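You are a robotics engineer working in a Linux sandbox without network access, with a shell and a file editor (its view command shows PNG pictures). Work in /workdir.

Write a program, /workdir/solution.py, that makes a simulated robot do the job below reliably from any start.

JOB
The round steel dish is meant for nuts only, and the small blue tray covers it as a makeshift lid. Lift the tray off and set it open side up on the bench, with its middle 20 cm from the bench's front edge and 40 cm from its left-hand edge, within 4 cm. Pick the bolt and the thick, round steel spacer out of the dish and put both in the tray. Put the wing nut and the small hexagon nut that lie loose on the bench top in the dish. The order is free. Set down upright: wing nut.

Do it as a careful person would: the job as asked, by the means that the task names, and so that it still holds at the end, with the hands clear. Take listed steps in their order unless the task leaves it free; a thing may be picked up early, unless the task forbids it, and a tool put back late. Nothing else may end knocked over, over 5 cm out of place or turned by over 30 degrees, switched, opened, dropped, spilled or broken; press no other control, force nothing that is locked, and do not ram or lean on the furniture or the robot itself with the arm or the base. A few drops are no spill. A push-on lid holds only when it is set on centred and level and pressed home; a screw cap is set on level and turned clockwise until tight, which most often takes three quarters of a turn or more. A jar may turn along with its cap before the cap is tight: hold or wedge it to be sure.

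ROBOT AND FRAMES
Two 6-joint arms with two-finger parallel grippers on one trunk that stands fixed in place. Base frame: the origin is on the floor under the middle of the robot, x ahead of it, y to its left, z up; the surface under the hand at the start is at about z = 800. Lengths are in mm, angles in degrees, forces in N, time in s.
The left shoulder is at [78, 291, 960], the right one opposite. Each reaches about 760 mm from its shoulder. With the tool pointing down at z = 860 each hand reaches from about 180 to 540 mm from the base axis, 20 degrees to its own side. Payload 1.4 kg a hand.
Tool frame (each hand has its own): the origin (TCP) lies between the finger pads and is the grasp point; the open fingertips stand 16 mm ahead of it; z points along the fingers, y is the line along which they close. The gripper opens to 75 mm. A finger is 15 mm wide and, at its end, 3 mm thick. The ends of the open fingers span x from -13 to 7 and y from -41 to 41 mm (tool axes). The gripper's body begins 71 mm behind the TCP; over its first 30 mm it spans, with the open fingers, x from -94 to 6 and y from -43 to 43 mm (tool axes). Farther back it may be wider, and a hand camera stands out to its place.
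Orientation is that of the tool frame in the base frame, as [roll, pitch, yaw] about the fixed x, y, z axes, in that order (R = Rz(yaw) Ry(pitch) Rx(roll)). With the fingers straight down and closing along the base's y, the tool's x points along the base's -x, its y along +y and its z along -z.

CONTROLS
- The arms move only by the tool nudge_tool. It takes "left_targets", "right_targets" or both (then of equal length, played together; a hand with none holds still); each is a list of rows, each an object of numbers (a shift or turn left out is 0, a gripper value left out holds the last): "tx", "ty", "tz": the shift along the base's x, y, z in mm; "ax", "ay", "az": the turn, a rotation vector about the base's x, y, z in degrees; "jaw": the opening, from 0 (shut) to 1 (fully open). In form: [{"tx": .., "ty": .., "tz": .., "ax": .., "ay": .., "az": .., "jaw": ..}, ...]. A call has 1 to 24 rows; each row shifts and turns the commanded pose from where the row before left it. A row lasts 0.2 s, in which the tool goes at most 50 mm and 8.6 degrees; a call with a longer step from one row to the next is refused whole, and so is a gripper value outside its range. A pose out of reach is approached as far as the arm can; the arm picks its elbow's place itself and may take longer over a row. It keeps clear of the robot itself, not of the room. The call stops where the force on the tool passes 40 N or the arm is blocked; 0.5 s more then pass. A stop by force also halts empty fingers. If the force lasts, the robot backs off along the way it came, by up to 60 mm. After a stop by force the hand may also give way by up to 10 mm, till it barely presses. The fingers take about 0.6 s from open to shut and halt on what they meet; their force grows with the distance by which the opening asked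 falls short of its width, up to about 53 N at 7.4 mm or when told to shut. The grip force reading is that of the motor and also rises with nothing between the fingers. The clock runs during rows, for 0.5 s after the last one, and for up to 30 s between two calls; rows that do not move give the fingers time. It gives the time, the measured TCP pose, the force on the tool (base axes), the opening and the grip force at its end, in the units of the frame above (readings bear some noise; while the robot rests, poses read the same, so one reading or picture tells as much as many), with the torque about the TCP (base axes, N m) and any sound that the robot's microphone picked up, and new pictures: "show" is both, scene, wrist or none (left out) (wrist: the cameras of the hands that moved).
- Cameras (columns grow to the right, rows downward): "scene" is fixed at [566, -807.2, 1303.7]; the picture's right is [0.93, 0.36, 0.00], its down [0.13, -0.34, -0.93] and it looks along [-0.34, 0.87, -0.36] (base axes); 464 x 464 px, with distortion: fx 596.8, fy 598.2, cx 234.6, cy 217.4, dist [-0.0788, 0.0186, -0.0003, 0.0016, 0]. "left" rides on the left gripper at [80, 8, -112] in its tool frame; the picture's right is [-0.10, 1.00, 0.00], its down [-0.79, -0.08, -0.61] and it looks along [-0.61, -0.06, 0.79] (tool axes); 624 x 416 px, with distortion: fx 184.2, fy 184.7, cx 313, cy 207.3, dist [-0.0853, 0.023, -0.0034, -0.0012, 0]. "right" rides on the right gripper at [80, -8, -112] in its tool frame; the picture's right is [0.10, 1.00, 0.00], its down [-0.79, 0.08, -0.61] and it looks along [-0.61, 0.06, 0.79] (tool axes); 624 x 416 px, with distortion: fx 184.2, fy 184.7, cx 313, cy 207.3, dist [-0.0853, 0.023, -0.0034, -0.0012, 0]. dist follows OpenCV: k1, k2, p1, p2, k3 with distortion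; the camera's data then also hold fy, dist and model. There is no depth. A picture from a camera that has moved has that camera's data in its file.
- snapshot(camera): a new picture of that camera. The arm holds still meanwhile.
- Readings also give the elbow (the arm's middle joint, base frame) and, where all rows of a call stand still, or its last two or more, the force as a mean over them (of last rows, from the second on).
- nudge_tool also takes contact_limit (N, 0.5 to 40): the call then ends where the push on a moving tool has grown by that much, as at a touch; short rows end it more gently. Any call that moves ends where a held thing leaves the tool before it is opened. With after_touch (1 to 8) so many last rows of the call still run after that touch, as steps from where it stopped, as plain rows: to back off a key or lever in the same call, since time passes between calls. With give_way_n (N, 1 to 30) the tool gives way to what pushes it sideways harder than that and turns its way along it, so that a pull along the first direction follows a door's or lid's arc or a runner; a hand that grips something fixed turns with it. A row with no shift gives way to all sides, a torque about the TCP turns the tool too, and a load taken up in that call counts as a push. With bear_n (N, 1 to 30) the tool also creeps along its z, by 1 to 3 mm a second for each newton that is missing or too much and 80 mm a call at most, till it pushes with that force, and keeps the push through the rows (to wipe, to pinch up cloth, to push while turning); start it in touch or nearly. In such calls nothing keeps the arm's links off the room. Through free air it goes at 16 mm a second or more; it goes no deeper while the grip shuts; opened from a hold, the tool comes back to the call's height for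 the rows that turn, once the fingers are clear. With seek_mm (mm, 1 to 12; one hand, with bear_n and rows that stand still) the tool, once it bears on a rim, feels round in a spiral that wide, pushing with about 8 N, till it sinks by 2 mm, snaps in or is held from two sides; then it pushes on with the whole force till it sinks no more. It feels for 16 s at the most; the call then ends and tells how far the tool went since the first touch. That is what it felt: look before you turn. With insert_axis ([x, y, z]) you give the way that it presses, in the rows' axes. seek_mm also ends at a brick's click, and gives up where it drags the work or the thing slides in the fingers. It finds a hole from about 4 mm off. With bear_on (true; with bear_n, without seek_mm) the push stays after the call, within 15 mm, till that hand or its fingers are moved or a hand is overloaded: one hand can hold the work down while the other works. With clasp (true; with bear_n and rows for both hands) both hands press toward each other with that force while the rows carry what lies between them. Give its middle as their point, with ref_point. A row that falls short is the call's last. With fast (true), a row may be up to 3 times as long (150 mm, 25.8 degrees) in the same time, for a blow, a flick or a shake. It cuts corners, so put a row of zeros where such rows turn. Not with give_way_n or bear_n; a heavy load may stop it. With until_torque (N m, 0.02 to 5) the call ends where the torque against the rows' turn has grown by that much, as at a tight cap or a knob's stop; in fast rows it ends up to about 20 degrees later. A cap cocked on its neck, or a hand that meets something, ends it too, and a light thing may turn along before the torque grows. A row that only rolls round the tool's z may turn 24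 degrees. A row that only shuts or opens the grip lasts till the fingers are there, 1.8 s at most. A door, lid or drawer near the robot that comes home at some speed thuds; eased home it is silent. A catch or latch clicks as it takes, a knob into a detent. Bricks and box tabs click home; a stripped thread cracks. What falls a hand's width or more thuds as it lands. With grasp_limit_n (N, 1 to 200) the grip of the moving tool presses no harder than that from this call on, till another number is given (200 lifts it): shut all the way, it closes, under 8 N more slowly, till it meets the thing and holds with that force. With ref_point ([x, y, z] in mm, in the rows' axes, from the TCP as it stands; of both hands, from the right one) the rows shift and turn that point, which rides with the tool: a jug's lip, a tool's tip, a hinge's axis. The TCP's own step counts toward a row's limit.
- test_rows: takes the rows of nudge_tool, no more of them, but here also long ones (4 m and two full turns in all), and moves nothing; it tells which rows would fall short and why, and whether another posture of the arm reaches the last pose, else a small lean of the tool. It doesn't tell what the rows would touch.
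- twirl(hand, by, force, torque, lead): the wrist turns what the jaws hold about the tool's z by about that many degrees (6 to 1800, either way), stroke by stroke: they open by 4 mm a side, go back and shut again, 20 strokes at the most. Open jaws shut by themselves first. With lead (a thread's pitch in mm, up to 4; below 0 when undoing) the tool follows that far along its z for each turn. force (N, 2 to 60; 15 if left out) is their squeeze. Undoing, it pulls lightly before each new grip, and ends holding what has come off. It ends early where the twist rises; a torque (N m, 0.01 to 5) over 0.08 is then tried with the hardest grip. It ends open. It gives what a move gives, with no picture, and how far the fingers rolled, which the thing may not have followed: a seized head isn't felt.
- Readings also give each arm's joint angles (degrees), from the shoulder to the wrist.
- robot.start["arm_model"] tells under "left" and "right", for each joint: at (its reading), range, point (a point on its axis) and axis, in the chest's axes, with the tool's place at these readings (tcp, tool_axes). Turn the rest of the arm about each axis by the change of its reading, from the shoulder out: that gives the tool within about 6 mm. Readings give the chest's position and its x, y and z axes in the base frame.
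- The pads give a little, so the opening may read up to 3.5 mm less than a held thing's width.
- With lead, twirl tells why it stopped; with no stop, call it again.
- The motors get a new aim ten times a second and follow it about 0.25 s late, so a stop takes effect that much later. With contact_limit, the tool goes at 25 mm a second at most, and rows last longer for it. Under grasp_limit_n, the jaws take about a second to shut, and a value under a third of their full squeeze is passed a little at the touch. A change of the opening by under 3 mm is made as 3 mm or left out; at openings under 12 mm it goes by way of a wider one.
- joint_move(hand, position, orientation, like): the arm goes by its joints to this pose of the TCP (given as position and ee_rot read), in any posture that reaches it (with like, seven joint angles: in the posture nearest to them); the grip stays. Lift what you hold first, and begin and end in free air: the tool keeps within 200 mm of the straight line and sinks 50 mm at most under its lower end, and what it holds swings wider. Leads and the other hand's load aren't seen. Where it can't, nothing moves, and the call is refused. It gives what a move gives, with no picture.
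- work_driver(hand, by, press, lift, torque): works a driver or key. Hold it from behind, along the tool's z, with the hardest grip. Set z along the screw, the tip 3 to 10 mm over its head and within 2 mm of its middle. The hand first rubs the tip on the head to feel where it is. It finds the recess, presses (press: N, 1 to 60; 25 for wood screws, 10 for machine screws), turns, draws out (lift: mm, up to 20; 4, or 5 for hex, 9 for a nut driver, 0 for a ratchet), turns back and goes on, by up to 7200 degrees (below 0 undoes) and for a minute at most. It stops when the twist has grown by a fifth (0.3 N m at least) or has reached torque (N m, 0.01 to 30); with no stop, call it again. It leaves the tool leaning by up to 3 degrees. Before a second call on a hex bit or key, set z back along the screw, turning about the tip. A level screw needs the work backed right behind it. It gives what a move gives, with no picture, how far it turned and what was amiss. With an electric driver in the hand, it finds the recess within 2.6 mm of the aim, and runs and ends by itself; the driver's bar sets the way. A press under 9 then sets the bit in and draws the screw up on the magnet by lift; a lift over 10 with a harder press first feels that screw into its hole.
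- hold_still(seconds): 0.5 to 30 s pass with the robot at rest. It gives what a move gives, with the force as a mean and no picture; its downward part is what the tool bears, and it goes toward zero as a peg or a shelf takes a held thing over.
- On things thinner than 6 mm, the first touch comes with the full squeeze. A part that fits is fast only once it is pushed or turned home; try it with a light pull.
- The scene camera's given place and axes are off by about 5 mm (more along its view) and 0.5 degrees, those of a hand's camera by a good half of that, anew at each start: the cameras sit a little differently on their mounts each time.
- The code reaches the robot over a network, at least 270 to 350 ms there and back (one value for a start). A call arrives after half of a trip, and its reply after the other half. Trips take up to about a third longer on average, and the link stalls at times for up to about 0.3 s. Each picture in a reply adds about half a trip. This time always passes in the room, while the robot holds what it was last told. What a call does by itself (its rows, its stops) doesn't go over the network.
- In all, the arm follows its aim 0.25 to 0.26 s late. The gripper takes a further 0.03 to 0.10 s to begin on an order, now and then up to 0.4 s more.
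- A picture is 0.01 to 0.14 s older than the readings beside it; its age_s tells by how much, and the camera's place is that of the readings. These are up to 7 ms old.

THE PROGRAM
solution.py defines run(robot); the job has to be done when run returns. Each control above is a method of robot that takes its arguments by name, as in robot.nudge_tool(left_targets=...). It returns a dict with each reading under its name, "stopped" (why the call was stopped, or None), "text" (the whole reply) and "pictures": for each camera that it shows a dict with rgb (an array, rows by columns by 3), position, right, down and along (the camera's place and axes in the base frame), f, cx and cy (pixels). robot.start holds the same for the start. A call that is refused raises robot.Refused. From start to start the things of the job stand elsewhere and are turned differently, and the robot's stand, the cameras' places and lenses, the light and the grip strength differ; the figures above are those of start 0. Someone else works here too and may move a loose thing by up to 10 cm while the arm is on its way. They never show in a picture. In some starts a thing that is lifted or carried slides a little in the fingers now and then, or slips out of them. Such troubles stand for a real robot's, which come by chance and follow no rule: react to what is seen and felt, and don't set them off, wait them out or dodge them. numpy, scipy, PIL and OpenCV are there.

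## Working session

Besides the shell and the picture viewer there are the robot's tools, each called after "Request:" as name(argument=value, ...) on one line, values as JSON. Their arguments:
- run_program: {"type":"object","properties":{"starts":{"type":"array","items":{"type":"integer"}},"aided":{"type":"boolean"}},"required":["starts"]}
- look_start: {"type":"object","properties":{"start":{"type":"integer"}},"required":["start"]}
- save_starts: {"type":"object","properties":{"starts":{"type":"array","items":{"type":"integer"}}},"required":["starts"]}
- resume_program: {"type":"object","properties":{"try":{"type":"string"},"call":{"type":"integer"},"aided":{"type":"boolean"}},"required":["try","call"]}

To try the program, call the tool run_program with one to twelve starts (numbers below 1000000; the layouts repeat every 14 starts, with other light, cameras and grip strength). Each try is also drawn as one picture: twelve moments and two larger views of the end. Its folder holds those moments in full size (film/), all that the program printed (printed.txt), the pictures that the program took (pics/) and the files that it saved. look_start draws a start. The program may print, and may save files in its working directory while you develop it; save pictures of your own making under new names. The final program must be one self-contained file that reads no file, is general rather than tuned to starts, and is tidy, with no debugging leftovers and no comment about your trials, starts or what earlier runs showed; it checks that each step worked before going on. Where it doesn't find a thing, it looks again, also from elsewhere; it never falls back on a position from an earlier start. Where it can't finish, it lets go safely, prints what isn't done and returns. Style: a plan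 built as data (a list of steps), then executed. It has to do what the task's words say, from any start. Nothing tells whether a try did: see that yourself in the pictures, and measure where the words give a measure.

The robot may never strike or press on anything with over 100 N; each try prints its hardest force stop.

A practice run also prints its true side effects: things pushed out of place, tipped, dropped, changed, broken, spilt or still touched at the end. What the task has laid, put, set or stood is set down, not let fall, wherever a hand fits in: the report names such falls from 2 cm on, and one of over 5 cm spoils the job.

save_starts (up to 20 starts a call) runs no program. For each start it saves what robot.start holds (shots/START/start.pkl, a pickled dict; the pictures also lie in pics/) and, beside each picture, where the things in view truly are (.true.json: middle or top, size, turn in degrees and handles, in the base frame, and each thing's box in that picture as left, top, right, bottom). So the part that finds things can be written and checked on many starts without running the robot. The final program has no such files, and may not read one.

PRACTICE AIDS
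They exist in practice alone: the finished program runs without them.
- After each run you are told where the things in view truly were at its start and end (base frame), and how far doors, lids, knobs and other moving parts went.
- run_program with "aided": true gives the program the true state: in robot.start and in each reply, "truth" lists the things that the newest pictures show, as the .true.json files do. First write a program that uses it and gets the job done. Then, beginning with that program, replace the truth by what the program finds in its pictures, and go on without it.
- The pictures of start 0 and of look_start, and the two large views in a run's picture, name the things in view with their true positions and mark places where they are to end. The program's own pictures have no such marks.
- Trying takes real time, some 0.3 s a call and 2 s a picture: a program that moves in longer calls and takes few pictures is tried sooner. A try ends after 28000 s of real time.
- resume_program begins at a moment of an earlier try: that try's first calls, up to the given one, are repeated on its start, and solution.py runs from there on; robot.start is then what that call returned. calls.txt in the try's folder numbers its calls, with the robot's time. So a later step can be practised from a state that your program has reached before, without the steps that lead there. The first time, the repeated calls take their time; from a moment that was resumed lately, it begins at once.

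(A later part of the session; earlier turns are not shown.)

Request:
run_program(starts=[210,211,212,213,214,215,216,217,218,219], aided=false)

```text
start 210: the program ran to its end; ended at 316 s after 132 calls; force stops 0; side effects: none; picture: runs/027_start210/film.png
truly, at the start (base frame, mm): fuse tray middle [353.0, 70.0, 850.0], turned -90.0 degrees; workbench top top [450.0, 10.0, 800.0], turned -90.0 degrees; bolt middle [353.0, 90.0, 823.0], turned -90.0 degrees; fuse tray top [353.0, 70.0, 845.0], turned -90.0 degrees; steel spacer middle [353.0, 40.0, 821.0], turned -90.0 degrees; wing nut middle [227.0, 158.0, 810.0], turned 104.0 degrees; nut dish top [353.0, 70.0, 814.0], turned -90.0 degrees; nut middle [403.0, 175.0, 804.0], turned 29.0 degrees; insulating tape middle [453.0, 240.0, 809.0], turned -90.0 degrees; steel parts dish middle [353.0, 70.0, 821.0], turned -90.0 degrees; flat screwdriver middle [518.0, 60.0, 815.0], turned -94.0 degrees; cross screwdriver middle [573.0, 50.0, 815.0], turned -82.0 degrees; sponge middle [500.0, -300.0, 816.0]; spare breaker middle [668.0, 470.0, 1065.0], turned -90.0 degrees
truly, at the end (base frame, mm): fuse tray middle [386.0, -92.0, 808.0], turned -131.0 degrees; workbench top top [450.0, 10.0, 800.0], turned -90.0 degrees; bolt middle [393.0, -74.0, 813.0], turned -151.0 degrees; fuse tray top [386.0, -92.0, 803.0], turned -131.0 degrees; steel spacer middle [366.0, -114.0, 811.0], turned -90.0 degrees; wing nut middle [353.0, 45.0, 824.0], turned 104.0 degrees; nut dish top [353.0, 70.0, 814.0], turned -90.0 degrees; nut middle [331.0, 71.0, 818.0], turned 29.0 degrees; mains lead plug middle [533.0, -400.0, 825.0], turned -90.0 degrees; sponge middle [500.0, -300.0, 816.0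]; insulating tape middle [453.0, 240.0, 809.0], turned -90.0 degrees; bench socket knob middle [570.0, -475.0, 832.0], turned to 45.0 degrees (shut -45.0, open 45.0); mains lead connector middle [478.0, -706.0, 810.0], turned 0.0 degrees; steel parts dish middle [353.0, 70.0, 821.0], turned -90.0 degrees; fuse test button middle [698.0, -450.0, 876.0], slid to -0.0 (shut 0.0, open 4.0); heater dial middle [704.0, -290.0, 878.0], turned to 0.0 degrees (shut 0.0, open 270.0)
truly, parts that move: third spare breaker switch turns from 0 (shut) to 76 (open) degrees: -0 at the start, -0 to -0 on the way, -0 at the end; bench socket knob turns from -45 (shut) to 45 (open) degrees: 45 at the start, 45 to 45 on the way, 45 at the end; fan start button slides from 0 (shut) to 4 (open) mm: -0 at the start, -0 to -0 on the way, -0 at the end; top middle parts cabinet drawer slides from 0 (shut) to 125 (open) mm: 0 at the start, 0 to 0 on the way, 0 at the end; fan stop button slides from 0 (shut) to 4 (open) mm: -0 at the start, -0 to -0 on the way, -0 at the end; heater dial turns from 0 (shut) to 270 (open) degrees: 0 at the start, 0 to 0 on the way, 0 at the end; fuse test button slides from 0 (shut) to 4 (open) mm: -0 at the start, -0 to -0 on the way, -0 at the end
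All done.

start 211: the program ran to its end; ended at 327 s after 143 calls; force stops 0; side effects: none; picture: runs/027_start211/film.png
truly, at the start (base frame, mm): fuse tray middle [418.0, -30.0, 850.0], turned -90.0 degrees; workbench top top [550.0, -90.0, 800.0], turned -90.0 degrees; bolt middle [418.0, -10.0, 823.0], turned -90.0 degrees; fuse tray top [418.0, -30.0, 845.0], turned -90.0 degrees; wing nut middle [408.0, 139.0, 810.0], turned -83.0 degrees; nut dish top [418.0, -30.0, 814.0], turned -90.0 degrees; nut middle [478.0, 79.0, 804.0], turned -19.0 degrees; steel parts dish middle [418.0, -30.0, 821.0], turned -90.0 degrees; insulating tape middle [518.0, 140.0, 809.0], turned -90.0 degrees; flat screwdriver middle [583.0, -40.0, 815.0], turned -94.0 degrees; cross screwdriver middle [638.0, -50.0, 815.0], turned -82.0 degrees; sponge middle [600.0, -400.0, 816.0]
truly, at the end (base frame, mm): fuse tray middle [486.0, -189.0, 808.0], turned -89.0 degrees; workbench top top [550.0, -90.0, 800.0], turned -90.0 degrees; bolt middle [486.0, -214.0, 813.0], turned -70.0 degrees; fuse tray top [486.0, -189.0, 803.0], turned -89.0 degrees; steel spacer middle [488.0, -165.0, 811.0], turned -102.0 degrees; wing nut middle [419.0, -6.0, 824.0], turned -122.0 degrees; nut dish top [418.0, -30.0, 814.0], turned -90.0 degrees; nut middle [396.0, -28.0, 818.0], turned -20.0 degrees; sponge middle [600.0, -400.0, 816.0]; mains lead plug middle [633.0, -500.0, 825.0], turned -90.0 degrees; insulating tape middle [518.0, 140.0, 809.0], turned -90.0 degrees; bench socket knob middle [670.0, -575.0, 832.0], turned to 45.0 degrees (shut -45.0, open 45.0); steel parts dish middle [418.0, -30.0, 821.0], turned -90.0 degrees
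truly, parts that move: bench socket knob turns from -45 (shut) to 45 (open) degrees: 45 at the start, 45 to 45 on the way, 45 at the end; third spare breaker switch turns from 0 (shut) to 76 (open) degrees: -0 at the start, -0 to -0 on the way, -0 at the end; fourth spare breaker switch turns from 0 (shut) to 76 (open) degrees: -0 at the start, -0 to -0 on the way, -0 at the end; fan start button slides from 0 (shut) to 4 (open) mm: -0 at the start, -0 to -0 on the way, -0 at the end; fan stop button slides from 0 (shut) to 4 (open) mm: -0 at the start, -0 to -0 on the way, -0 at the end; heater dial turns from 0 (shut) to 270 (open) degrees: 0 at the start, 0 to 0 on the way, 0 at the end
All done.

start 212: the program ran to its end; ended at 317 s after 135 calls; force stops 0; side effects: none; picture: runs/027_start212/film.png
truly, at the start (base frame, mm): fuse tray middle [424.0, 20.0, 850.0], turned -90.0 degrees; bolt middle [424.0, 40.0, 823.0], turned -90.0 degrees; fuse tray top [424.0, 20.0, 845.0], turned -90.0 degrees; steel spacer middle [424.0, -10.0, 821.0], turned -90.0 degrees; wing nut middle [316.0, 159.0, 810.0], turned 37.0 degrees; nut dish top [424.0, 20.0, 814.0], turned -90.0 degrees; nut middle [368.0, 199.0, 804.0], turned 146.0 degrees; steel parts dish middle [424.0, 20.0, 821.0], turned -90.0 degrees; insulating tape middle [524.0, 190.0, 809.0], turned -90.0 degrees; flat screwdriver middle [589.0, 10.0, 815.0], turned -94.0 degrees; cross screwdriver middle [644.0, 0.0, 815.0], turned -82.0 degrees; sponge middle [550.0, -350.0, 816.0]
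truly, at the end (base frame, mm): fuse tray middle [437.0, -139.0, 808.0], turned -90.0 degrees; workbench top top [500.0, -40.0, 800.0], turned -90.0 degrees; bolt middle [437.0, -157.0, 813.0], turned -70.0 degrees; fuse tray top [437.0, -139.0, 803.0], turned -90.0 degrees; steel spacer middle [436.0, -108.0, 811.0], turned -106.0 degrees; wing nut middle [425.0, 45.0, 824.0], turned 38.0 degrees; nut dish top [424.0, 20.0, 814.0], turned -90.0 degrees; nut middle [399.0, 20.0, 818.0], turned 149.0 degrees; sponge middle [550.0, -350.0, 816.0]; mains lead plug middle [583.0, -450.0, 825.0], turned -90.0 degrees; insulating tape middle [524.0, 190.0, 809.0], turned -90.0 degrees; bench socket knob middle [620.0, -525.0, 832.0], turned to 45.0 degrees (shut -45.0, open 45.0); spare breaker middle [718.0, 420.0, 1065.0], turned -90.0 degrees; steel parts dish middle [424.0, 20.0, 821.0], turned -90.0 degrees; mains lead connector middle [528.0, -756.0, 810.0], turned 0.0 degrees
truly, parts that move: third spare breaker switch turns from 0 (shut) to 76 (open) degrees: -0 at the start, -0 to -0 on the way, -0 at the end; second spare breaker switch turns from 0 (shut) to 76 (open) degrees: -0 at the start, -0 to -0 on the way, -0 at the end; bench socket knob turns from -45 (shut) to 45 (open) degrees: 45 at the start, 45 to 45 on the way, 45 at the end; fan start button slides from 0 (shut) to 4 (open) mm: -0 at the start, -0 to -0 on the way, -0 at the end; fan stop button slides from 0 (shut) to 4 (open) mm: -0 at the start, -0 to -0 on the way, -0 at the end; heater dial turns from 0 (shut) to 270 (open) degrees: 0 at the start, 0 to 0 on the way, 0 at the end; fourth spare breaker switch turns from 0 (shut) to 76 (open) degrees: -0 at the start, -0 to -0 on the way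, -0 at the end
All done.

start 213: the program ran to its end; ended at 325 s after 143 calls; force stops 0; side effects: none; picture: runs/027_start213/film.png
truly, at the start (base frame, mm): fuse tray middle [434.0, 20.0, 850.0], turned -90.0 degrees; workbench top top [550.0, -40.0, 800.0], turned -90.0 degrees; fuse tray top [434.0, 20.0, 845.0], turned -90.0 degrees; wing nut middle [354.0, 183.0, 810.0], turned 170.0 degrees; nut dish top [434.0, 20.0, 814.0], turned -90.0 degrees; nut middle [368.0, 124.0, 804.0], turned -126.0 degrees; steel parts dish middle [434.0, 20.0, 821.0], turned -90.0 degrees; insulating tape middle [534.0, 190.0, 809.0], turned -90.0 degrees; flat screwdriver middle [599.0, 10.0, 815.0], turned -94.0 degrees; sponge middle [600.0, -350.0, 816.0]; cross screwdriver middle [654.0, 0.0, 815.0], turned -82.0 degrees
truly, at the end (base frame, mm): fuse tray middle [482.0, -138.0, 808.0], turned -90.0 degrees; workbench top top [550.0, -40.0, 800.0], turned -90.0 degrees; bolt middle [484.0, -162.0, 813.0], turned -68.0 degrees; fuse tray top [482.0, -138.0, 803.0], turned -90.0 degrees; steel spacer middle [484.0, -106.0, 811.0], turned -89.0 degrees; wing nut middle [433.0, 44.0, 824.0], turned -172.0 degrees; nut dish top [434.0, 20.0, 814.0], turned -90.0 degrees; nut middle [410.0, 20.0, 818.0], turned -128.0 degrees; sponge middle [600.0, -350.0, 816.0]; insulating tape middle [534.0, 190.0, 809.0], turned -90.0 degrees; mains lead plug middle [633.0, -450.0, 825.0], turned -90.0 degrees; bench socket knob middle [670.0, -525.0, 832.0], turned to 45.0 degrees (shut -45.0, open 45.0)
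truly, parts that move: bench socket knob turns from -45 (shut) to 45 (open) degrees: 45 at the start, 45 to 45 on the way, 45 at the end; fan start button slides from 0 (shut) to 4 (open) mm: -0 at the start, -0 to -0 on the way, -0 at the end; fan stop button slides from 0 (shut) to 4 (open) mm: -0 at the start, -0 to -0 on the way, -0 at the end; heater dial turns from 0 (shut) to 270 (open) degrees: 0 at the start, 0 to 0 on the way, 0 at the end
All done.

start 214: the program ran to its end; ended at 309 s after 133 calls; force stops 0; side effects: none; picture: runs/027_start214/film.png
truly, at the start (base frame, mm): fuse tray middle [373.0, 20.0, 850.0], turned -90.0 degrees; workbench top top [450.0, -40.0, 800.0], turned -90.0 degrees; fuse tray top [373.0, 20.0, 845.0], turned -90.0 degrees; wing nut middle [227.0, 156.0, 810.0], turned -154.0 degrees; nut dish top [373.0, 20.0, 814.0], turned -90.0 degrees; nut middle [255.0, 200.0, 804.0], turned -24.0 degrees; steel parts dish middle [373.0, 20.0, 821.0], turned -90.0 degrees; insulating tape middle [473.0, 190.0, 809.0], turned -90.0 degrees; flat screwdriver middle [538.0, 10.0, 815.0], turned -94.0 degrees; sponge middle [500.0, -350.0, 816.0]; cross screwdriver middle [593.0, 0.0, 815.0], turned -82.0 degrees; fan start button middle [698.0, -205.0, 876.0], slid to -0.0 (shut 0.0, open 4.0); fan stop button middle [698.0, -265.0, 876.0], slid to -0.0 (shut 0.0, open 4.0); mains lead plug middle [533.0, -450.0, 825.0], turned -90.0 degrees
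truly, at the end (base frame, mm): fuse tray middle [384.0, -139.0, 808.0], turned -90.0 degrees; workbench top top [450.0, -40.0, 800.0], turned -90.0 degrees; bolt middle [384.0, -155.0, 813.0], turned -90.0 degrees; fuse tray top [384.0, -139.0, 803.0], turned -90.0 degrees; steel spacer middle [382.0, -102.0, 811.0], turned -100.0 degrees; wing nut middle [375.0, 44.0, 824.0], turned -158.0 degrees; nut dish top [374.0, 20.0, 814.0], turned -90.0 degrees; nut middle [353.0, 21.0, 818.0], turned -18.0 degrees; sponge middle [500.0, -350.0, 816.0]; mains lead plug middle [533.0, -450.0, 825.0], turned -90.0 degrees; insulating tape middle [473.0, 190.0, 809.0], turned -90.0 degrees; bench socket knob middle [570.0, -525.0, 832.0], turned to 45.0 degrees (shut -45.0, open 45.0); fuse test button middle [698.0, -500.0, 876.0], slid to -0.0 (shut 0.0, open 4.0); heater dial middle [704.0, -340.0, 878.0], turned to 0.0 degrees (shut 0.0, open 270.0); mains lead connector middle [478.0, -756.0, 810.0], turned 0.0 degrees; steel parts dish middle [374.0, 20.0, 821.0], turned -90.0 degrees
truly, parts that move: fan start button slides from 0 (shut) to 4 (open) mm: -0 at the start, -0 to -0 on the way, -0 at the end; fan stop button slides from 0 (shut) to 4 (open) mm: -0 at the start, -0 to -0 on the way, -0 at the end; third spare breaker switch turns from 0 (shut) to 76 (open) degrees: -0 at the start, -0 to -0 on the way, -0 at the end; second spare breaker switch turns from 0 (shut) to 76 (open) degrees: -0 at the start, -0 to -0 on the way, -0 at the end; bench socket knob turns from -45 (shut) to 45 (open) degrees: 45 at the start, 45 to 45 on the way, 45 at the end; first spare breaker switch turns from 0 (shut) to 76 (open) degrees: -0 at the start, -0 to -0 on the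 way, -0 at the end; fuse test button slides from 0 (shut) to 4 (open) mm: -0 at the start, -0 to -0 on the way, -0 at the end; heater dial turns from 0 (shut) to 270 (open) degrees: 0 at the start, 0 to 0 on the way, 0 at the end
All done.

start 215: the program ran to its end; ended at 323 s after 136 calls; force stops 0; side effects: none; picture: runs/027_start215/film.png
truly, at the start (base frame, mm): fuse tray middle [512.0, 20.0, 850.0], turned -90.0 degrees; workbench top top [500.0, -40.0, 800.0], turned -90.0 degrees; fuse tray top [512.0, 20.0, 845.0], turned -90.0 degrees; steel spacer middle [512.0, -10.0, 821.0], turned -90.0 degrees; wing nut middle [432.0, 167.0, 810.0], turned -31.0 degrees; nut dish top [512.0, 20.0, 814.0], turned -90.0 degrees; nut middle [493.0, 187.0, 804.0], turned -149.0 degrees; steel parts dish middle [512.0, 20.0, 821.0], turned -90.0 degrees; insulating tape middle [612.0, 190.0, 809.0], turned -90.0 degrees; sponge middle [550.0, -350.0, 816.0]
truly, at the end (base frame, mm): fuse tray middle [438.0, -139.0, 808.0], turned -90.0 degrees; workbench top top [500.0, -40.0, 800.0], turned -90.0 degrees; bolt middle [440.0, -120.0, 813.0], turned -78.0 degrees; fuse tray top [438.0, -139.0, 803.0], turned -90.0 degrees; steel spacer middle [437.0, -170.0, 811.0], turned -88.0 degrees; wing nut middle [499.0, 5.0, 824.0], turned -34.0 degrees; nut dish top [512.0, 20.0, 814.0], turned -90.0 degrees; nut middle [490.0, 38.0, 818.0], turned -159.0 degrees; sponge middle [550.0, -350.0, 816.0]; mains lead plug middle [583.0, -450.0, 825.0], turned -90.0 degrees; bench socket knob middle [620.0, -525.0, 832.0], turned to 45.0 degrees (shut -45.0, open 45.0); spare breaker middle [719.0, 420.0, 1065.0], turned -90.0 degrees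; insulating tape middle [612.0, 190.0, 809.0], turned -90.0 degrees; spare breaker middle [719.0, 480.0, 1065.0], turned -90.0 degrees; spare breaker middle [719.0, 540.0, 1065.0], turned -90.0 degrees
truly, parts that move: fourth spare breaker switch turns from 0 (shut) to 76 (open) degrees: -0 at the start, -0 to -0 on the way, -0 at the end; third spare breaker switch turns from 0 (shut) to 76 (open) degrees: -0 at the start, -0 to -0 on the way, -0 at the end; second spare breaker switch turns from 0 (shut) to 76 (open) degrees: -0 at the start, -0 to -0 on the way, -0 at the end; bench socket knob turns from -45 (shut) to 45 (open) degrees: 45 at the start, 45 to 45 on the way, 45 at the end; fan start button slides from 0 (shut) to 4 (open) mm: -0 at the start, -0 to -0 on the way, -0 at the end; top left parts cabinet drawer slides from 0 (shut) to 125 (open) mm: 0 at the start, 0 to 0 on the way, 0 at the end; fan stop button slides from 0 (shut) to 4 (open) mm: -0 at the start, -0 to -0 on the way, -0 at the end; heater dial turns from 0 (shut) to 270 (open) degrees: 0 at the start, 0 to 0 on the way, 0 at the end
All done.

start 216: the program ran to its end; ended at 413 s after 168 calls; force stops 0; side effects: none; picture: runs/027_start216/film.png
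truly, at the start (base frame, mm): fuse tray middle [371.0, 70.0, 850.0], turned -90.0 degrees; workbench top top [450.0, 10.0, 800.0], turned -90.0 degrees; fuse tray top [371.0, 70.0, 845.0], turned -90.0 degrees; steel spacer middle [371.0, 40.0, 821.0], turned -90.0 degrees; wing nut middle [262.0, 103.0, 810.0], turned -23.0 degrees; nut dish top [371.0, 70.0, 814.0], turned -90.0 degrees; nut middle [473.0, 125.0, 804.0], turned 106.0 degrees; steel parts dish middle [371.0, 70.0, 821.0], turned -90.0 degrees; insulating tape middle [471.0, 240.0, 809.0], turned -90.0 degrees; flat screwdriver middle [536.0, 60.0, 815.0], turned -94.0 degrees; cross screwdriver middle [591.0, 50.0, 815.0], turned -82.0 degrees; sponge middle [500.0, -300.0, 816.0]; spare breaker middle [669.0, 470.0, 1065.0], turned -90.0 degrees
truly, at the end (base frame, mm): fuse tray middle [394.0, -94.0, 808.0], turned -131.0 degrees; workbench top top [450.0, 10.0, 800.0], turned -90.0 degrees; bolt middle [379.0, -112.0, 813.0], turned -110.0 degrees; fuse tray top [394.0, -94.0, 803.0], turned -131.0 degrees; steel spacer middle [421.0, -66.0, 811.0], turned -130.0 degrees; wing nut middle [371.0, 47.0, 824.0], turned -21.0 degrees; nut dish top [371.0, 70.0, 814.0], turned -90.0 degrees; nut middle [347.0, 70.0, 818.0], turned 109.0 degrees; mains lead plug middle [533.0, -400.0, 825.0], turned -90.0 degrees; sponge middle [500.0, -300.0, 816.0]; insulating tape middle [471.0, 240.0, 809.0], turned -90.0 degrees; bench socket knob middle [570.0, -475.0, 832.0], turned to 45.0 degrees (shut -45.0, open 45.0); mains lead connector middle [478.0, -706.0, 810.0], turned 0.0 degrees; steel parts dish middle [371.0, 70.0, 821.0], turned -90.0 degrees; fuse test button middle [698.0, -450.0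, 876.0], slid to -0.0 (shut 0.0, open 4.0); heater dial middle [704.0, -290.0, 878.0], turned to 0.0 degrees (shut 0.0, open 270.0)
truly, parts that move: third spare breaker switch turns from 0 (shut) to 76 (open) degrees: -0 at the start, -0 to -0 on the way, -0 at the end; second spare breaker switch turns from 0 (shut) to 76 (open) degrees: -0 at the start, -0 to -0 on the way, -0 at the end; bench socket knob turns from -45 (shut) to 45 (open) degrees: 45 at the start, 45 to 45 on the way, 45 at the end; fuse test button slides from 0 (shut) to 4 (open) mm: -0 at the start, -0 to -0 on the way, -0 at the end; heater dial turns from 0 (shut) to 270 (open) degrees: 0 at the start, 0 to 0 on the way, 0 at the end; fan start button slides from 0 (shut) to 4 (open) mm: -0 at the start, -0 to -0 on the way, -0 at the end; top middle parts cabinet drawer slides from 0 (shut) to 125 (open) mm: 0 at the start, 0 to 0 on the way, 0 at the end; bottom middle parts cabinet drawer slides from 0 (shut) to 125 (open) mm: 0 at the start, 0 to 0 on the way, 0 at the end
All done.

start 217: the program ran to its end; ended at 321 s after 133 calls; force stops 0; side effects: none; picture: runs/027_start217/film.png
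truly, at the start (base frame, mm): fuse tray middle [403.0, 20.0, 850.0], turned -90.0 degrees; workbench top top [550.0, -40.0, 800.0], turned -90.0 degrees; fuse tray top [403.0, 20.0, 845.0], turned -90.0 degrees; steel spacer middle [403.0, -10.0, 821.0], turned -90.0 degrees; wing nut middle [418.0, 199.0, 810.0], turned 177.0 degrees; nut dish top [403.0, 20.0, 814.0], turned -90.0 degrees; nut middle [387.0, 166.0, 804.0], turned -84.0 degrees; steel parts dish middle [403.0, 20.0, 821.0], turned -90.0 degrees; insulating tape middle [503.0, 190.0, 809.0], turned -90.0 degrees; flat screwdriver middle [568.0, 10.0, 815.0], turned -94.0 degrees; cross screwdriver middle [623.0, 0.0, 815.0], turned -82.0 degrees
truly, at the end (base frame, mm): fuse tray middle [479.0, -135.0, 808.0], turned -89.0 degrees; workbench top top [550.0, -40.0, 800.0], turned -90.0 degrees; bolt middle [480.0, -154.0, 813.0], turned -118.0 degrees; fuse tray top [479.0, -135.0, 803.0], turned -89.0 degrees; steel spacer middle [481.0, -105.0, 811.0], turned -87.0 degrees; wing nut middle [402.0, -4.0, 824.0], turned 175.0 degrees; nut dish top [403.0, 20.0, 814.0], turned -90.0 degrees; nut middle [379.0, 21.0, 818.0], turned -82.0 degrees; sponge middle [600.0, -350.0, 816.0]; insulating tape middle [503.0, 190.0, 809.0], turned -90.0 degrees; mains lead plug middle [633.0, -450.0, 825.0], turned -90.0 degrees; bench socket knob middle [670.0, -525.0, 832.0], turned to 45.0 degrees (shut -45.0, open 45.0); steel parts dish middle [403.0, 20.0, 821.0], turned -90.0 degrees
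truly, parts that move: bench socket knob turns from -45 (shut) to 45 (open) degrees: 45 at the start, 45 to 45 on the way, 45 at the end; fan start button slides from 0 (shut) to 4 (open) mm: -0 at the start, -0 to -0 on the way, -0 at the end; fan stop button slides from 0 (shut) to 4 (open) mm: -0 at the start, -0 to -0 on the way, -0 at the end; heater dial turns from 0 (shut) to 270 (open) degrees: 0 at the start, 0 to 0 on the way, 0 at the end
All done.

start 218: the program ran to its end; ended at 356 s after 143 calls; force stops 0; side effects: none; picture: runs/027_start218/film.png
truly, at the start (base frame, mm): fuse tray middle [519.0, 20.0, 850.0], turned -90.0 degrees; workbench top top [500.0, -40.0, 800.0], turned -90.0 degrees; bolt middle [519.0, 40.0, 823.0], turned -90.0 degrees; fuse tray top [519.0, 20.0, 845.0], turned -90.0 degrees; wing nut middle [377.0, 76.0, 810.0], turned 73.0 degrees; nut dish top [519.0, 20.0, 814.0], turned -90.0 degrees; nut middle [433.0, 211.0, 804.0], turned 78.0 degrees; steel parts dish middle [519.0, 20.0, 821.0], turned -90.0 degrees; insulating tape middle [619.0, 190.0, 809.0], turned -90.0 degrees; sponge middle [550.0, -350.0, 816.0]; flat screwdriver middle [684.0, 10.0, 815.0], turned -94.0 degrees
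truly, at the end (base frame, mm): fuse tray middle [442.0, -147.0, 808.0], turned -89.0 degrees; workbench top top [500.0, -40.0, 800.0], turned -90.0 degrees; bolt middle [448.0, -126.0, 813.0], turned -78.0 degrees; fuse tray top [442.0, -147.0, 803.0], turned -89.0 degrees; steel spacer middle [436.0, -169.0, 811.0], turned -138.0 degrees; wing nut middle [517.0, 42.0, 824.0], turned 43.0 degrees; nut dish top [519.0, 20.0, 814.0], turned -90.0 degrees; nut middle [488.0, 30.0, 818.0], turned 39.0 degrees; sponge middle [550.0, -350.0, 816.0]; mains lead plug middle [583.0, -450.0, 825.0], turned -90.0 degrees; bench socket knob middle [620.0, -525.0, 832.0], turned to 45.0 degrees (shut -45.0, open 45.0); spare breaker middle [718.0, 420.0, 1065.0], turned -90.0 degrees; insulating tape middle [619.0, 190.0, 809.0], turned -90.0 degrees; mains lead connector middle [528.0, -756.0, 810.0], turned 0.0 degrees
truly, parts that move: third spare breaker switch turns from 0 (shut) to 76 (open) degrees: -0 at the start, -0 to -0 on the way, -0 at the end; second spare breaker switch turns from 0 (shut) to 76 (open) degrees: -0 at the start, -0 to -0 on the way, -0 at the end; bench socket knob turns from -45 (shut) to 45 (open) degrees: 45 at the start, 45 to 45 on the way, 45 at the end; fan start button slides from 0 (shut) to 4 (open) mm: -0 at the start, -0 to -0 on the way, -0 at the end; fan stop button slides from 0 (shut) to 4 (open) mm: -0 at the start, -0 to -0 on the way, -0 at the end; heater dial turns from 0 (shut) to 270 (open) degrees: 0 at the start, 0 to 0 on the way, 0 at the end
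All done.

start 219: the program ran to its end; ended at 321 s after 136 calls; force stops 0; side effects: none; picture: runs/027_start219/film.png
truly, at the start (base frame, mm): fuse tray middle [460.0, 5.0, 850.0], turned -90.0 degrees; workbench top top [500.0, -90.0, 800.0], turned -90.0 degrees; bolt middle [460.0, 25.0, 823.0], turned -90.0 degrees; fuse tray top [460.0, 5.0, 845.0], turned -90.0 degrees; steel spacer middle [460.0, -25.0, 821.0], turned -90.0 degrees; wing nut middle [294.0, 110.0, 810.0], turned -82.0 degrees; nut middle [505.0, 112.0, 804.0], turned -112.0 degrees; steel parts dish middle [460.0, 5.0, 821.0], turned -90.0 degrees; insulating tape middle [560.0, 175.0, 809.0], turned -90.0 degrees; flat screwdriver middle [625.0, -5.0, 815.0], turned -94.0 degrees; sponge middle [550.0, -400.0, 816.0]; cross screwdriver middle [680.0, -15.0, 815.0], turned -82.0 degrees
truly, at the end (base frame, mm): fuse tray middle [436.0, -190.0, 808.0], turned -89.0 degrees; workbench top top [500.0, -90.0, 800.0], turned -90.0 degrees; bolt middle [436.0, -209.0, 813.0], turned -89.0 degrees; fuse tray top [436.0, -190.0, 803.0], turned -89.0 degrees; steel spacer middle [436.0, -160.0, 811.0], turned -112.0 degrees; wing nut middle [461.0, 29.0, 824.0], turned -122.0 degrees; nut dish top [460.0, 5.0, 814.0], turned -90.0 degrees; nut middle [438.0, 5.0, 818.0], turned -119.0 degrees; sponge middle [550.0, -400.0, 816.0]; mains lead plug middle [583.0, -500.0, 825.0], turned -90.0 degrees; bench socket knob middle [620.0, -575.0, 832.0], turned to 45.0 degrees (shut -45.0, open 45.0); insulating tape middle [560.0, 175.0, 809.0], turned -90.0 degrees
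truly, parts that move: third spare breaker switch turns from 0 (shut) to 76 (open) degrees: -0 at the start, -0 to -0 on the way, -0 at the end; fourth spare breaker switch turns from 0 (shut) to 76 (open) degrees: -0 at the start, -0 to -0 on the way, -0 at the end; second spare breaker switch turns from 0 (shut) to 76 (open) degrees: -0 at the start, -0 to -0 on the way, -0 at the end; bench socket knob turns from -45 (shut) to 45 (open) degrees: 45 at the start, 45 to 45 on the way, 45 at the end; fan start button slides from 0 (shut) to 4 (open) mm: -0 at the start, -0 to -0 on the way, -0 at the end; fan stop button slides from 0 (shut) to 4 (open) mm: -0 at the start, -0 to -0 on the way, -0 at the end; heater dial turns from 0 (shut) to 270 (open) degrees: 0 at the start, 0 to 0 on the way, 0 at the end; bottom left parts cabinet drawer slides from 0 (shut) to 125 (open) mm: 0 at the start, 0 to 0 on the way, 0 at the end
All done.
```

```bash
cd /workdir && for s in 210 211 212 213 214 215 216 217 218 219; do echo "== $s: $(cat runs/027_start$s/printed.txt | tr '\n' '|')"; done; echo; ls runs/027_start216; echo; cut -c1-210 runs/027_start216/calls.txt
```

```text
== 210: All done.|
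== 211: All done.|
== 212: All done.|
== 213: All done.|
== 214: All done.|
== 215: All done.|
== 216: All done.|
== 217: All done.|
== 218: All done.|
== 219: All done.|

calls.txt
film
film.png
pics
printed.txt
solution.py

1 2.3 s nudge_tool
2 6.2 s nudge_tool
3 8.9 s nudge_tool
4 10.2 s nudge_tool
5 10.6 s snapshot
6 12.6 s nudge_tool
7 13.8 s nudge_tool
8 14.2 s snapshot
9 18.4 s nudge_tool
10 19.7 s nudge_tool
11 20.0 s snapshot
12 25.3 s nudge_tool
13 26.5 s nudge_tool
14 26.9 s snapshot
15 30.2 s nudge_tool
16 31.6 s nudge_tool
17 31.9 s snapshot
18 35.5 s nudge_tool
19 36.8 s nudge_tool
20 37.1 s snapshot
21 41.0 s nudge_tool
22 43.6 s nudge_tool
23 44.9 s nudge_tool
24 45.2 s snapshot
25 47.5 s nudge_tool
26 48.8 s nudge_tool
27 49.1 s snapshot
28 53.6 s nudge_tool
29 54.9 s nudge_tool
30 55.2 s snapshot
31 60.8 s nudge_tool
32 62.0 s nudge_tool
33 62.4 s snapshot
34 65.9 s nudge_tool
35 67.2 s nudge_tool
36 67.5 s snapshot
37 71.6 s nudge_tool
38 72.9 s nudge_tool
39 73.2 s snapshot
40 77.2 s nudge_tool
41 101.8 s nudge_tool
42 102.2 s snapshot
43 105.4 s nudge_tool
44 107.3 s nudge_tool
45 108.6 s nudge_tool
46 109.9 s nudge_tool
47 112.3 s nudge_tool
48 115.5 s nudge_tool
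49 117.5 s nudge_tool
50 119.7 s nudge_tool
51 120.9 s nudge_tool
52 123.2 s nudge_tool
53 123.6 s snapshot
54 128.2 s nudge_tool
55 128.6 s snapshot
56 132.8 s nudge_tool
57 133.1 s snapshot
58 147.8 s nudge_tool
59 153.5 s nudge_tool
60 154.5 s nudge_tool
61 154.9 s snapshot
62 158.4 s nudge_tool
63 159.7 s nudge_tool
64 162.0 s nudge_tool
65 163.4 s nudge_tool
66 164.7 s nudge_tool
67 167.2 s nudge_tool
68 171.2 s nudge_tool
69 171.6 s snapshot
70 174.5 s nudge_tool
71 176.6 s nudge_tool
72 177.9 s nudge_tool
73 180.1 s nudge_tool
74 180.5 s snapshot
75 186.2 s nudge_tool
76 186.5 s snapshot
77 189.6 s nudge_tool
78 191.4 s nudge_tool
79 193.1 s nudge_tool
80 194.2 s nudge_tool
81 196.2 s nudge_tool
82 197.7 s nudge_tool
83 198.9 s nudge_tool
84 201.4 s nudge_tool
85 204.7 s nudge_tool
86 205.1 s snapshot
87 208.1 s nudge_tool
88 210.2 s nudge_tool
89 211.2 s nudge_tool
90 213.5 s nudge_tool
91 213.8 s snapshot
92 219.6 s nudge_tool
93 220.0 s snapshot
94 224.0 s nudge_tool
95 224.4 s snapshot
96 231.2 s nudge_tool
97 231.6 s snapshot
98 235.7 s nudge_tool
99 236.1 s snapshot
100 240.3 s nudge_tool
101 240.7 s snapshot
102 249.4 s nudge_tool
103 249.8 s snapshot
104 254.1 s nudge_tool
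105 254.5 s snapshot
106 261.4 s nudge_tool
107 261.7 s snapshot
108 265.9 s nudge_tool
109 266.3 s snapshot
110 272.6 s nudge_tool
111 273.0 s snapshot
112 277.4 s nudge_tool
113 277.8 s snapshot
114 285.4 s nudge_tool
115 285.7 s snapshot
116 290.2 s nudge_tool
117 290.5 s snapshot
118 297.4 s nudge_tool
119 301.3 s nudge_tool
120 301.7 s snapshot
121 305.7 s nudge_tool
122 306.1 s snapshot
123 312.7 s nudge_tool
124 313.1 s snapshot
125 317.5 s nudge_tool
126 317.9 s snapshot
127 325.0 s nudge_tool
128 325.4 s snapshot
129 328.7 s nudge_tool
130 329.9 s nudge_tool
131 331.4 s nudge_tool
132 332.7 s nudge_tool
133 334.6 s nudge_tool
134 336.1 s nudge_tool
135 337.3 s nudge_tool
136 339.8 s nudge_tool
137 343.2 s nudge_tool
138 343.6 s snapshot
139 346.4 s nudge_tool
140 348.5 s nudge_tool
141 349.8 s nudge_tool
142 352.0 s nudge_tool
143 352.4 s snapshot
144 356.5 s nudge_tool
145 356.9 s snapshot
146 360.0 s nudge_tool
147 361.9 s nudge_tool
148 363.4 s nudge_tool
149 365.0 s nudge_tool
150 367.3 s nudge_tool
151 370.5 s nudge_tool
152 370.9 s snapshot
153 373.7 s nudge_tool
154 375.8 s nudge_tool
155 377.0 s nudge_tool
156 379.3 s nudge_tool
157 379.6 s snapshot
158 384.7 s nudge_tool
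159 385.1 s snapshot
160 389.3 s nudge_tool
161 389.6 s snapshot
162 396.9 s nudge_tool
163 397.2 s snapshot
164 401.5 s nudge_tool
165 401.8 s snapshot
166 406.6 s nudge_tool
167 407.7 s nudge_tool
168 412.6 s nudge_tool
```

View /workdir/runs/027_start216/film.png

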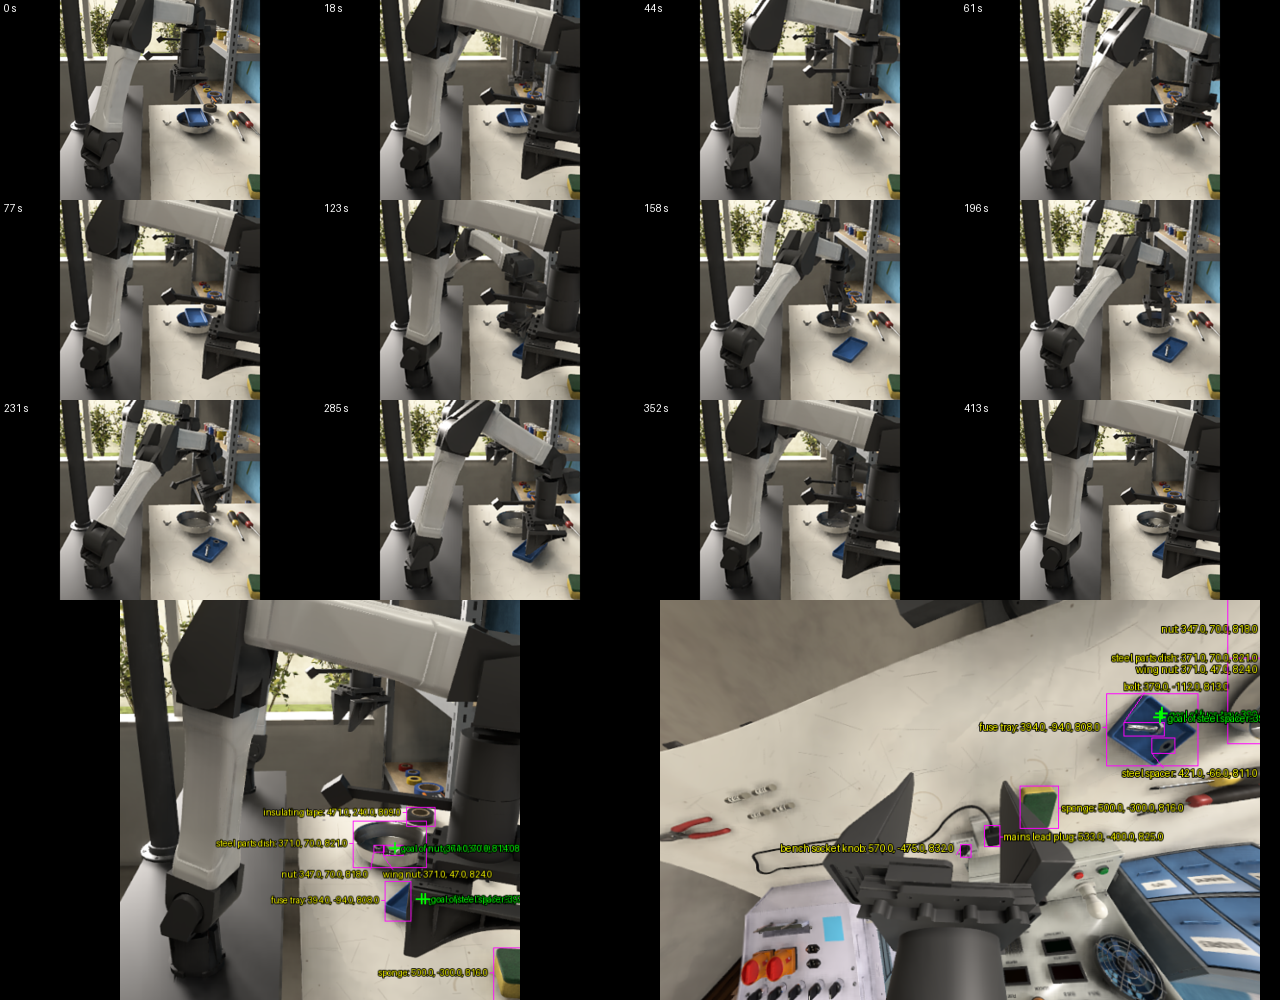

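```bash
cd /workdir && ls runs/027_start216/pics | grep png | tr '\n' ' '; echo; grep -nE "^(class|def|    def) " solution.py | sed -n 1,200p
```

```text
000_left.png 000_right.png 000_scene.png 006_left.png 010_left.png 014_left.png 018_left.png 022_left.png 026_left.png 031_right.png 035_right.png 039_right.png 043_right.png 047_right.png 051_right.png 056_left.png 070_left.png 072_left.png 075_left.png 080_right.png 090_right.png 096_right.png 099_right.png 110_right.png 116_right.png 119_right.png 121_right.png 124_right.png 126_right.png 128_right.png 131_right.png 133_right.png 135_right.png 138_right.png 140_right.png 142_right.png 145_right.png 147_right.png 151_left.png 153_left.png 155_left.png 158_left.png 160_left.png 171_left.png 176_left.png 179_left.png 186_left.png 192_left.png 194_left.png 196_left.png 199_left.png 201_left.png 
33:class Trouble(Exception):
40:def unit(v):
44:def turn(vector):
49:def turn_vector(matrix):
53:def spin(yaw):
57:def apply(matrices, vectors):
61:def attitude(yaw, lean=0.0, roll=0.0):
67:def bearing(vector):
71:def wrap(angle, period=360.0):
75:def grid(*axes):
80:def steps(half_width, step):
87:class Chain:
96:    def __init__(self, start, hand):
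109:    def about(self, joint, degrees):
114:    def angle(self, joint, a, b):
119:    def forward(self, q):
130:    def backward(self, rot, tcp):
150:    def bias(self, q, errors):
157:    def shift(self, errors):
163:    def true(self, q, errors=None):
169:    def inverse(self, rot, tcp):
176:    def joints(self, reply):
190:def finger_points(gap, side):
196:def sample(image, pixels):
205:def steepest(image, pixels, normals, reach):
218:class View:
221:    def __init__(self, reply, chain):
237:    def unlikeness(self, other):
240:    def coarseness(self, points):
246:    def image_of(self, local):
256:    def pixels(self, points):
259:    def tool_pixels(self, points, shift=None):
263:    def rays(self, pixels):
269:    def unhidden(self, margin=4):
279:    def covered(self, points):
283:    def sees(self, pixels):
286:    def tinted(self, tint=(0.33, 0.34, 0.33)):
290:    def features(self):
305:    def across(self, points, outward, tangent):
313:def overhead(views, images, xs, ys, z):
323:def middle_layer(layers):
335:def ring(radius, z, sides=20):
339:def oblong(length, width, corner, z):
345:def along(corners, spacing):
355:def disc(radius, step):
360:def foot(points):
366:class Shape:
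375:    def of(cls, lumps, openings=(), spacing=1.3):
394:    def turned(self, rot):
400:    def height(self):
403:    def shown(self, eye):
412:class Grip:
422:class Kind:
442:    def is_tipped(self):
446:    def blur(self):
450:    def size(self):
453:    def fits(self, gap):
457:    def tipped(self, twist, tilt, **changes):
471:class Thing:
479:    def world(self, points):
482:    def local(self, points):
486:    def floor_z(self):
489:    def covers(self, points, margin=0.0):
494:    def holds(self, thing):
497:    def overlaps(self, other):
501:    def rim(self):
505:    def footprint(self):
510:    def solid(self):
514:def wing(side):
566:def clues(view, blur):
579:def agreement(kind, masks, centre, offsets, rots):
602:def best_fit(kind, masks, centre, count, step, yaws):
612:class Support:
615:    def __init__(self, z, includes, views, window=None, hidden_by=()):
621:    def coarseness(self, kind, sites):
629:    def best_masks(self, kind, site):
632:    def promising(self, kind, sites, count):
643:    def search(self, kind, near, radius, tiles=70):
664:    def has_rival(self, thing, known, kinds):
670:def find_clutter(views, floor, things):
690:def fit_mount(chain, views):
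727:class Sighting:
737:class Calibration:
747:    def __init__(self, chains):
753:    def add(self, view):
777:    def cameras(chain, views, errors):
784:    def place_views(self, views):
791:    def bench_point(self, depth, inward):
795:    def bench_coordinates(self, points):
798:    def is_beyond(self, points):
803:    def find_bench(self):
827:    def trace_bench(self, view, reach):
844:    def trace(self, view, thing, reach):
862:    def equations(self):
884:    def solve(self, tolerances=(4, 2, 2)):
923:    def refine(self, views, containers, reach, tolerances=(4, 2, 2)):
930:    def begin(self):
946:    def finish(self, container):
963:    def is_strained(self):
971:def lowest(rot, tcp, points):
976:class Arm:
982:    def __init__(self, robot, hand):
987:    def read(self, reply):
990:    def pose(self):
993:    def stance(self, reach, inward, z, yaw, lean):
999:    def call(self, rows, **options):
1009:    def rows(self, aim, pace):
1020:    def drive(self, aims, pace, gap=None):
1031:    def go(self, path, pace=30, gap=None, free=True):
1039:    def settle(self, q, within=1.2):
1048:    def raised(self, q, points, height):
1058:    def travel(self, q, points, height, **options):
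1065:    def rest(self):
1068:    def grip(self, gap):
1071:    def is_holding(self):
1075:    def look(self):
1090:def hand_points(*gaps):
1100:class Room:
1105:    def __init__(self, tops, calibration):
1112:    def cells(self, points):
1115:    def strain(self, chain, rot, tcp, points, rise, wanted=9.0):
1125:class Grasp:
1136:    def q(self, rise=0.0):
1139:    def is_below(self, rot, tcp):
1143:    def load(self):
1148:    def righted(self):
1162:class Goal:
1171:def grasps(arms, thing, room):
1187:def drop_at(hold, goal, room, near):
1203:def best_drop(grasp, goals, room, near=None, limit=np.inf):
1213:def best_grasp(arms, thing, goals, room):
1227:def vantage(arm, point, room, swing=0.0):
1246:class Step:
1256:    def __str__(self):
1283:class Job:
1284:    def __init__(self, robot):
1294:    def room(self, without=None):
1298:    def park(self):
1303:    def bring(self, arm, q, gap):
1310:    def landmarks(self):
1314:    def look(self):
1321:    def inspect(self, point, swings=(-30, 30)):
1332:    def spot_anywhere(self, name, least=SURE):
1336:    def calibrate(self):
1340:    def survey(self):
1369:    def containers(self, without=None):
1372:    def is_open_bench(self, points, without=None):
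1381:    def kinds(self, name):
1386:    def supports(self, name, kind, views):
1396:    def spot(self, name, views, near, radius, least=SURE, level=None):
1413:    def confirm(self, name, views):
1418:    def seek(self, name, *likely):
1438:    def locate(self, name, views, near):
1446:    def look_into(self, container, names):
1455:    def target(self, step):
1458:    def goals(self, step, thing):
1479:    def is_done(self, step):
1487:    def check_hold(self):
1491:    def pick(self, step):
1522:    def carry(self, drop):
1527:    def set_down(self, drop):
1537:    def place(self, step):
1556:    def let_go(self):
1568:    def carry_out(self, step, plan):
1590:    def work(self, plan):
1607:def run(robot):
```

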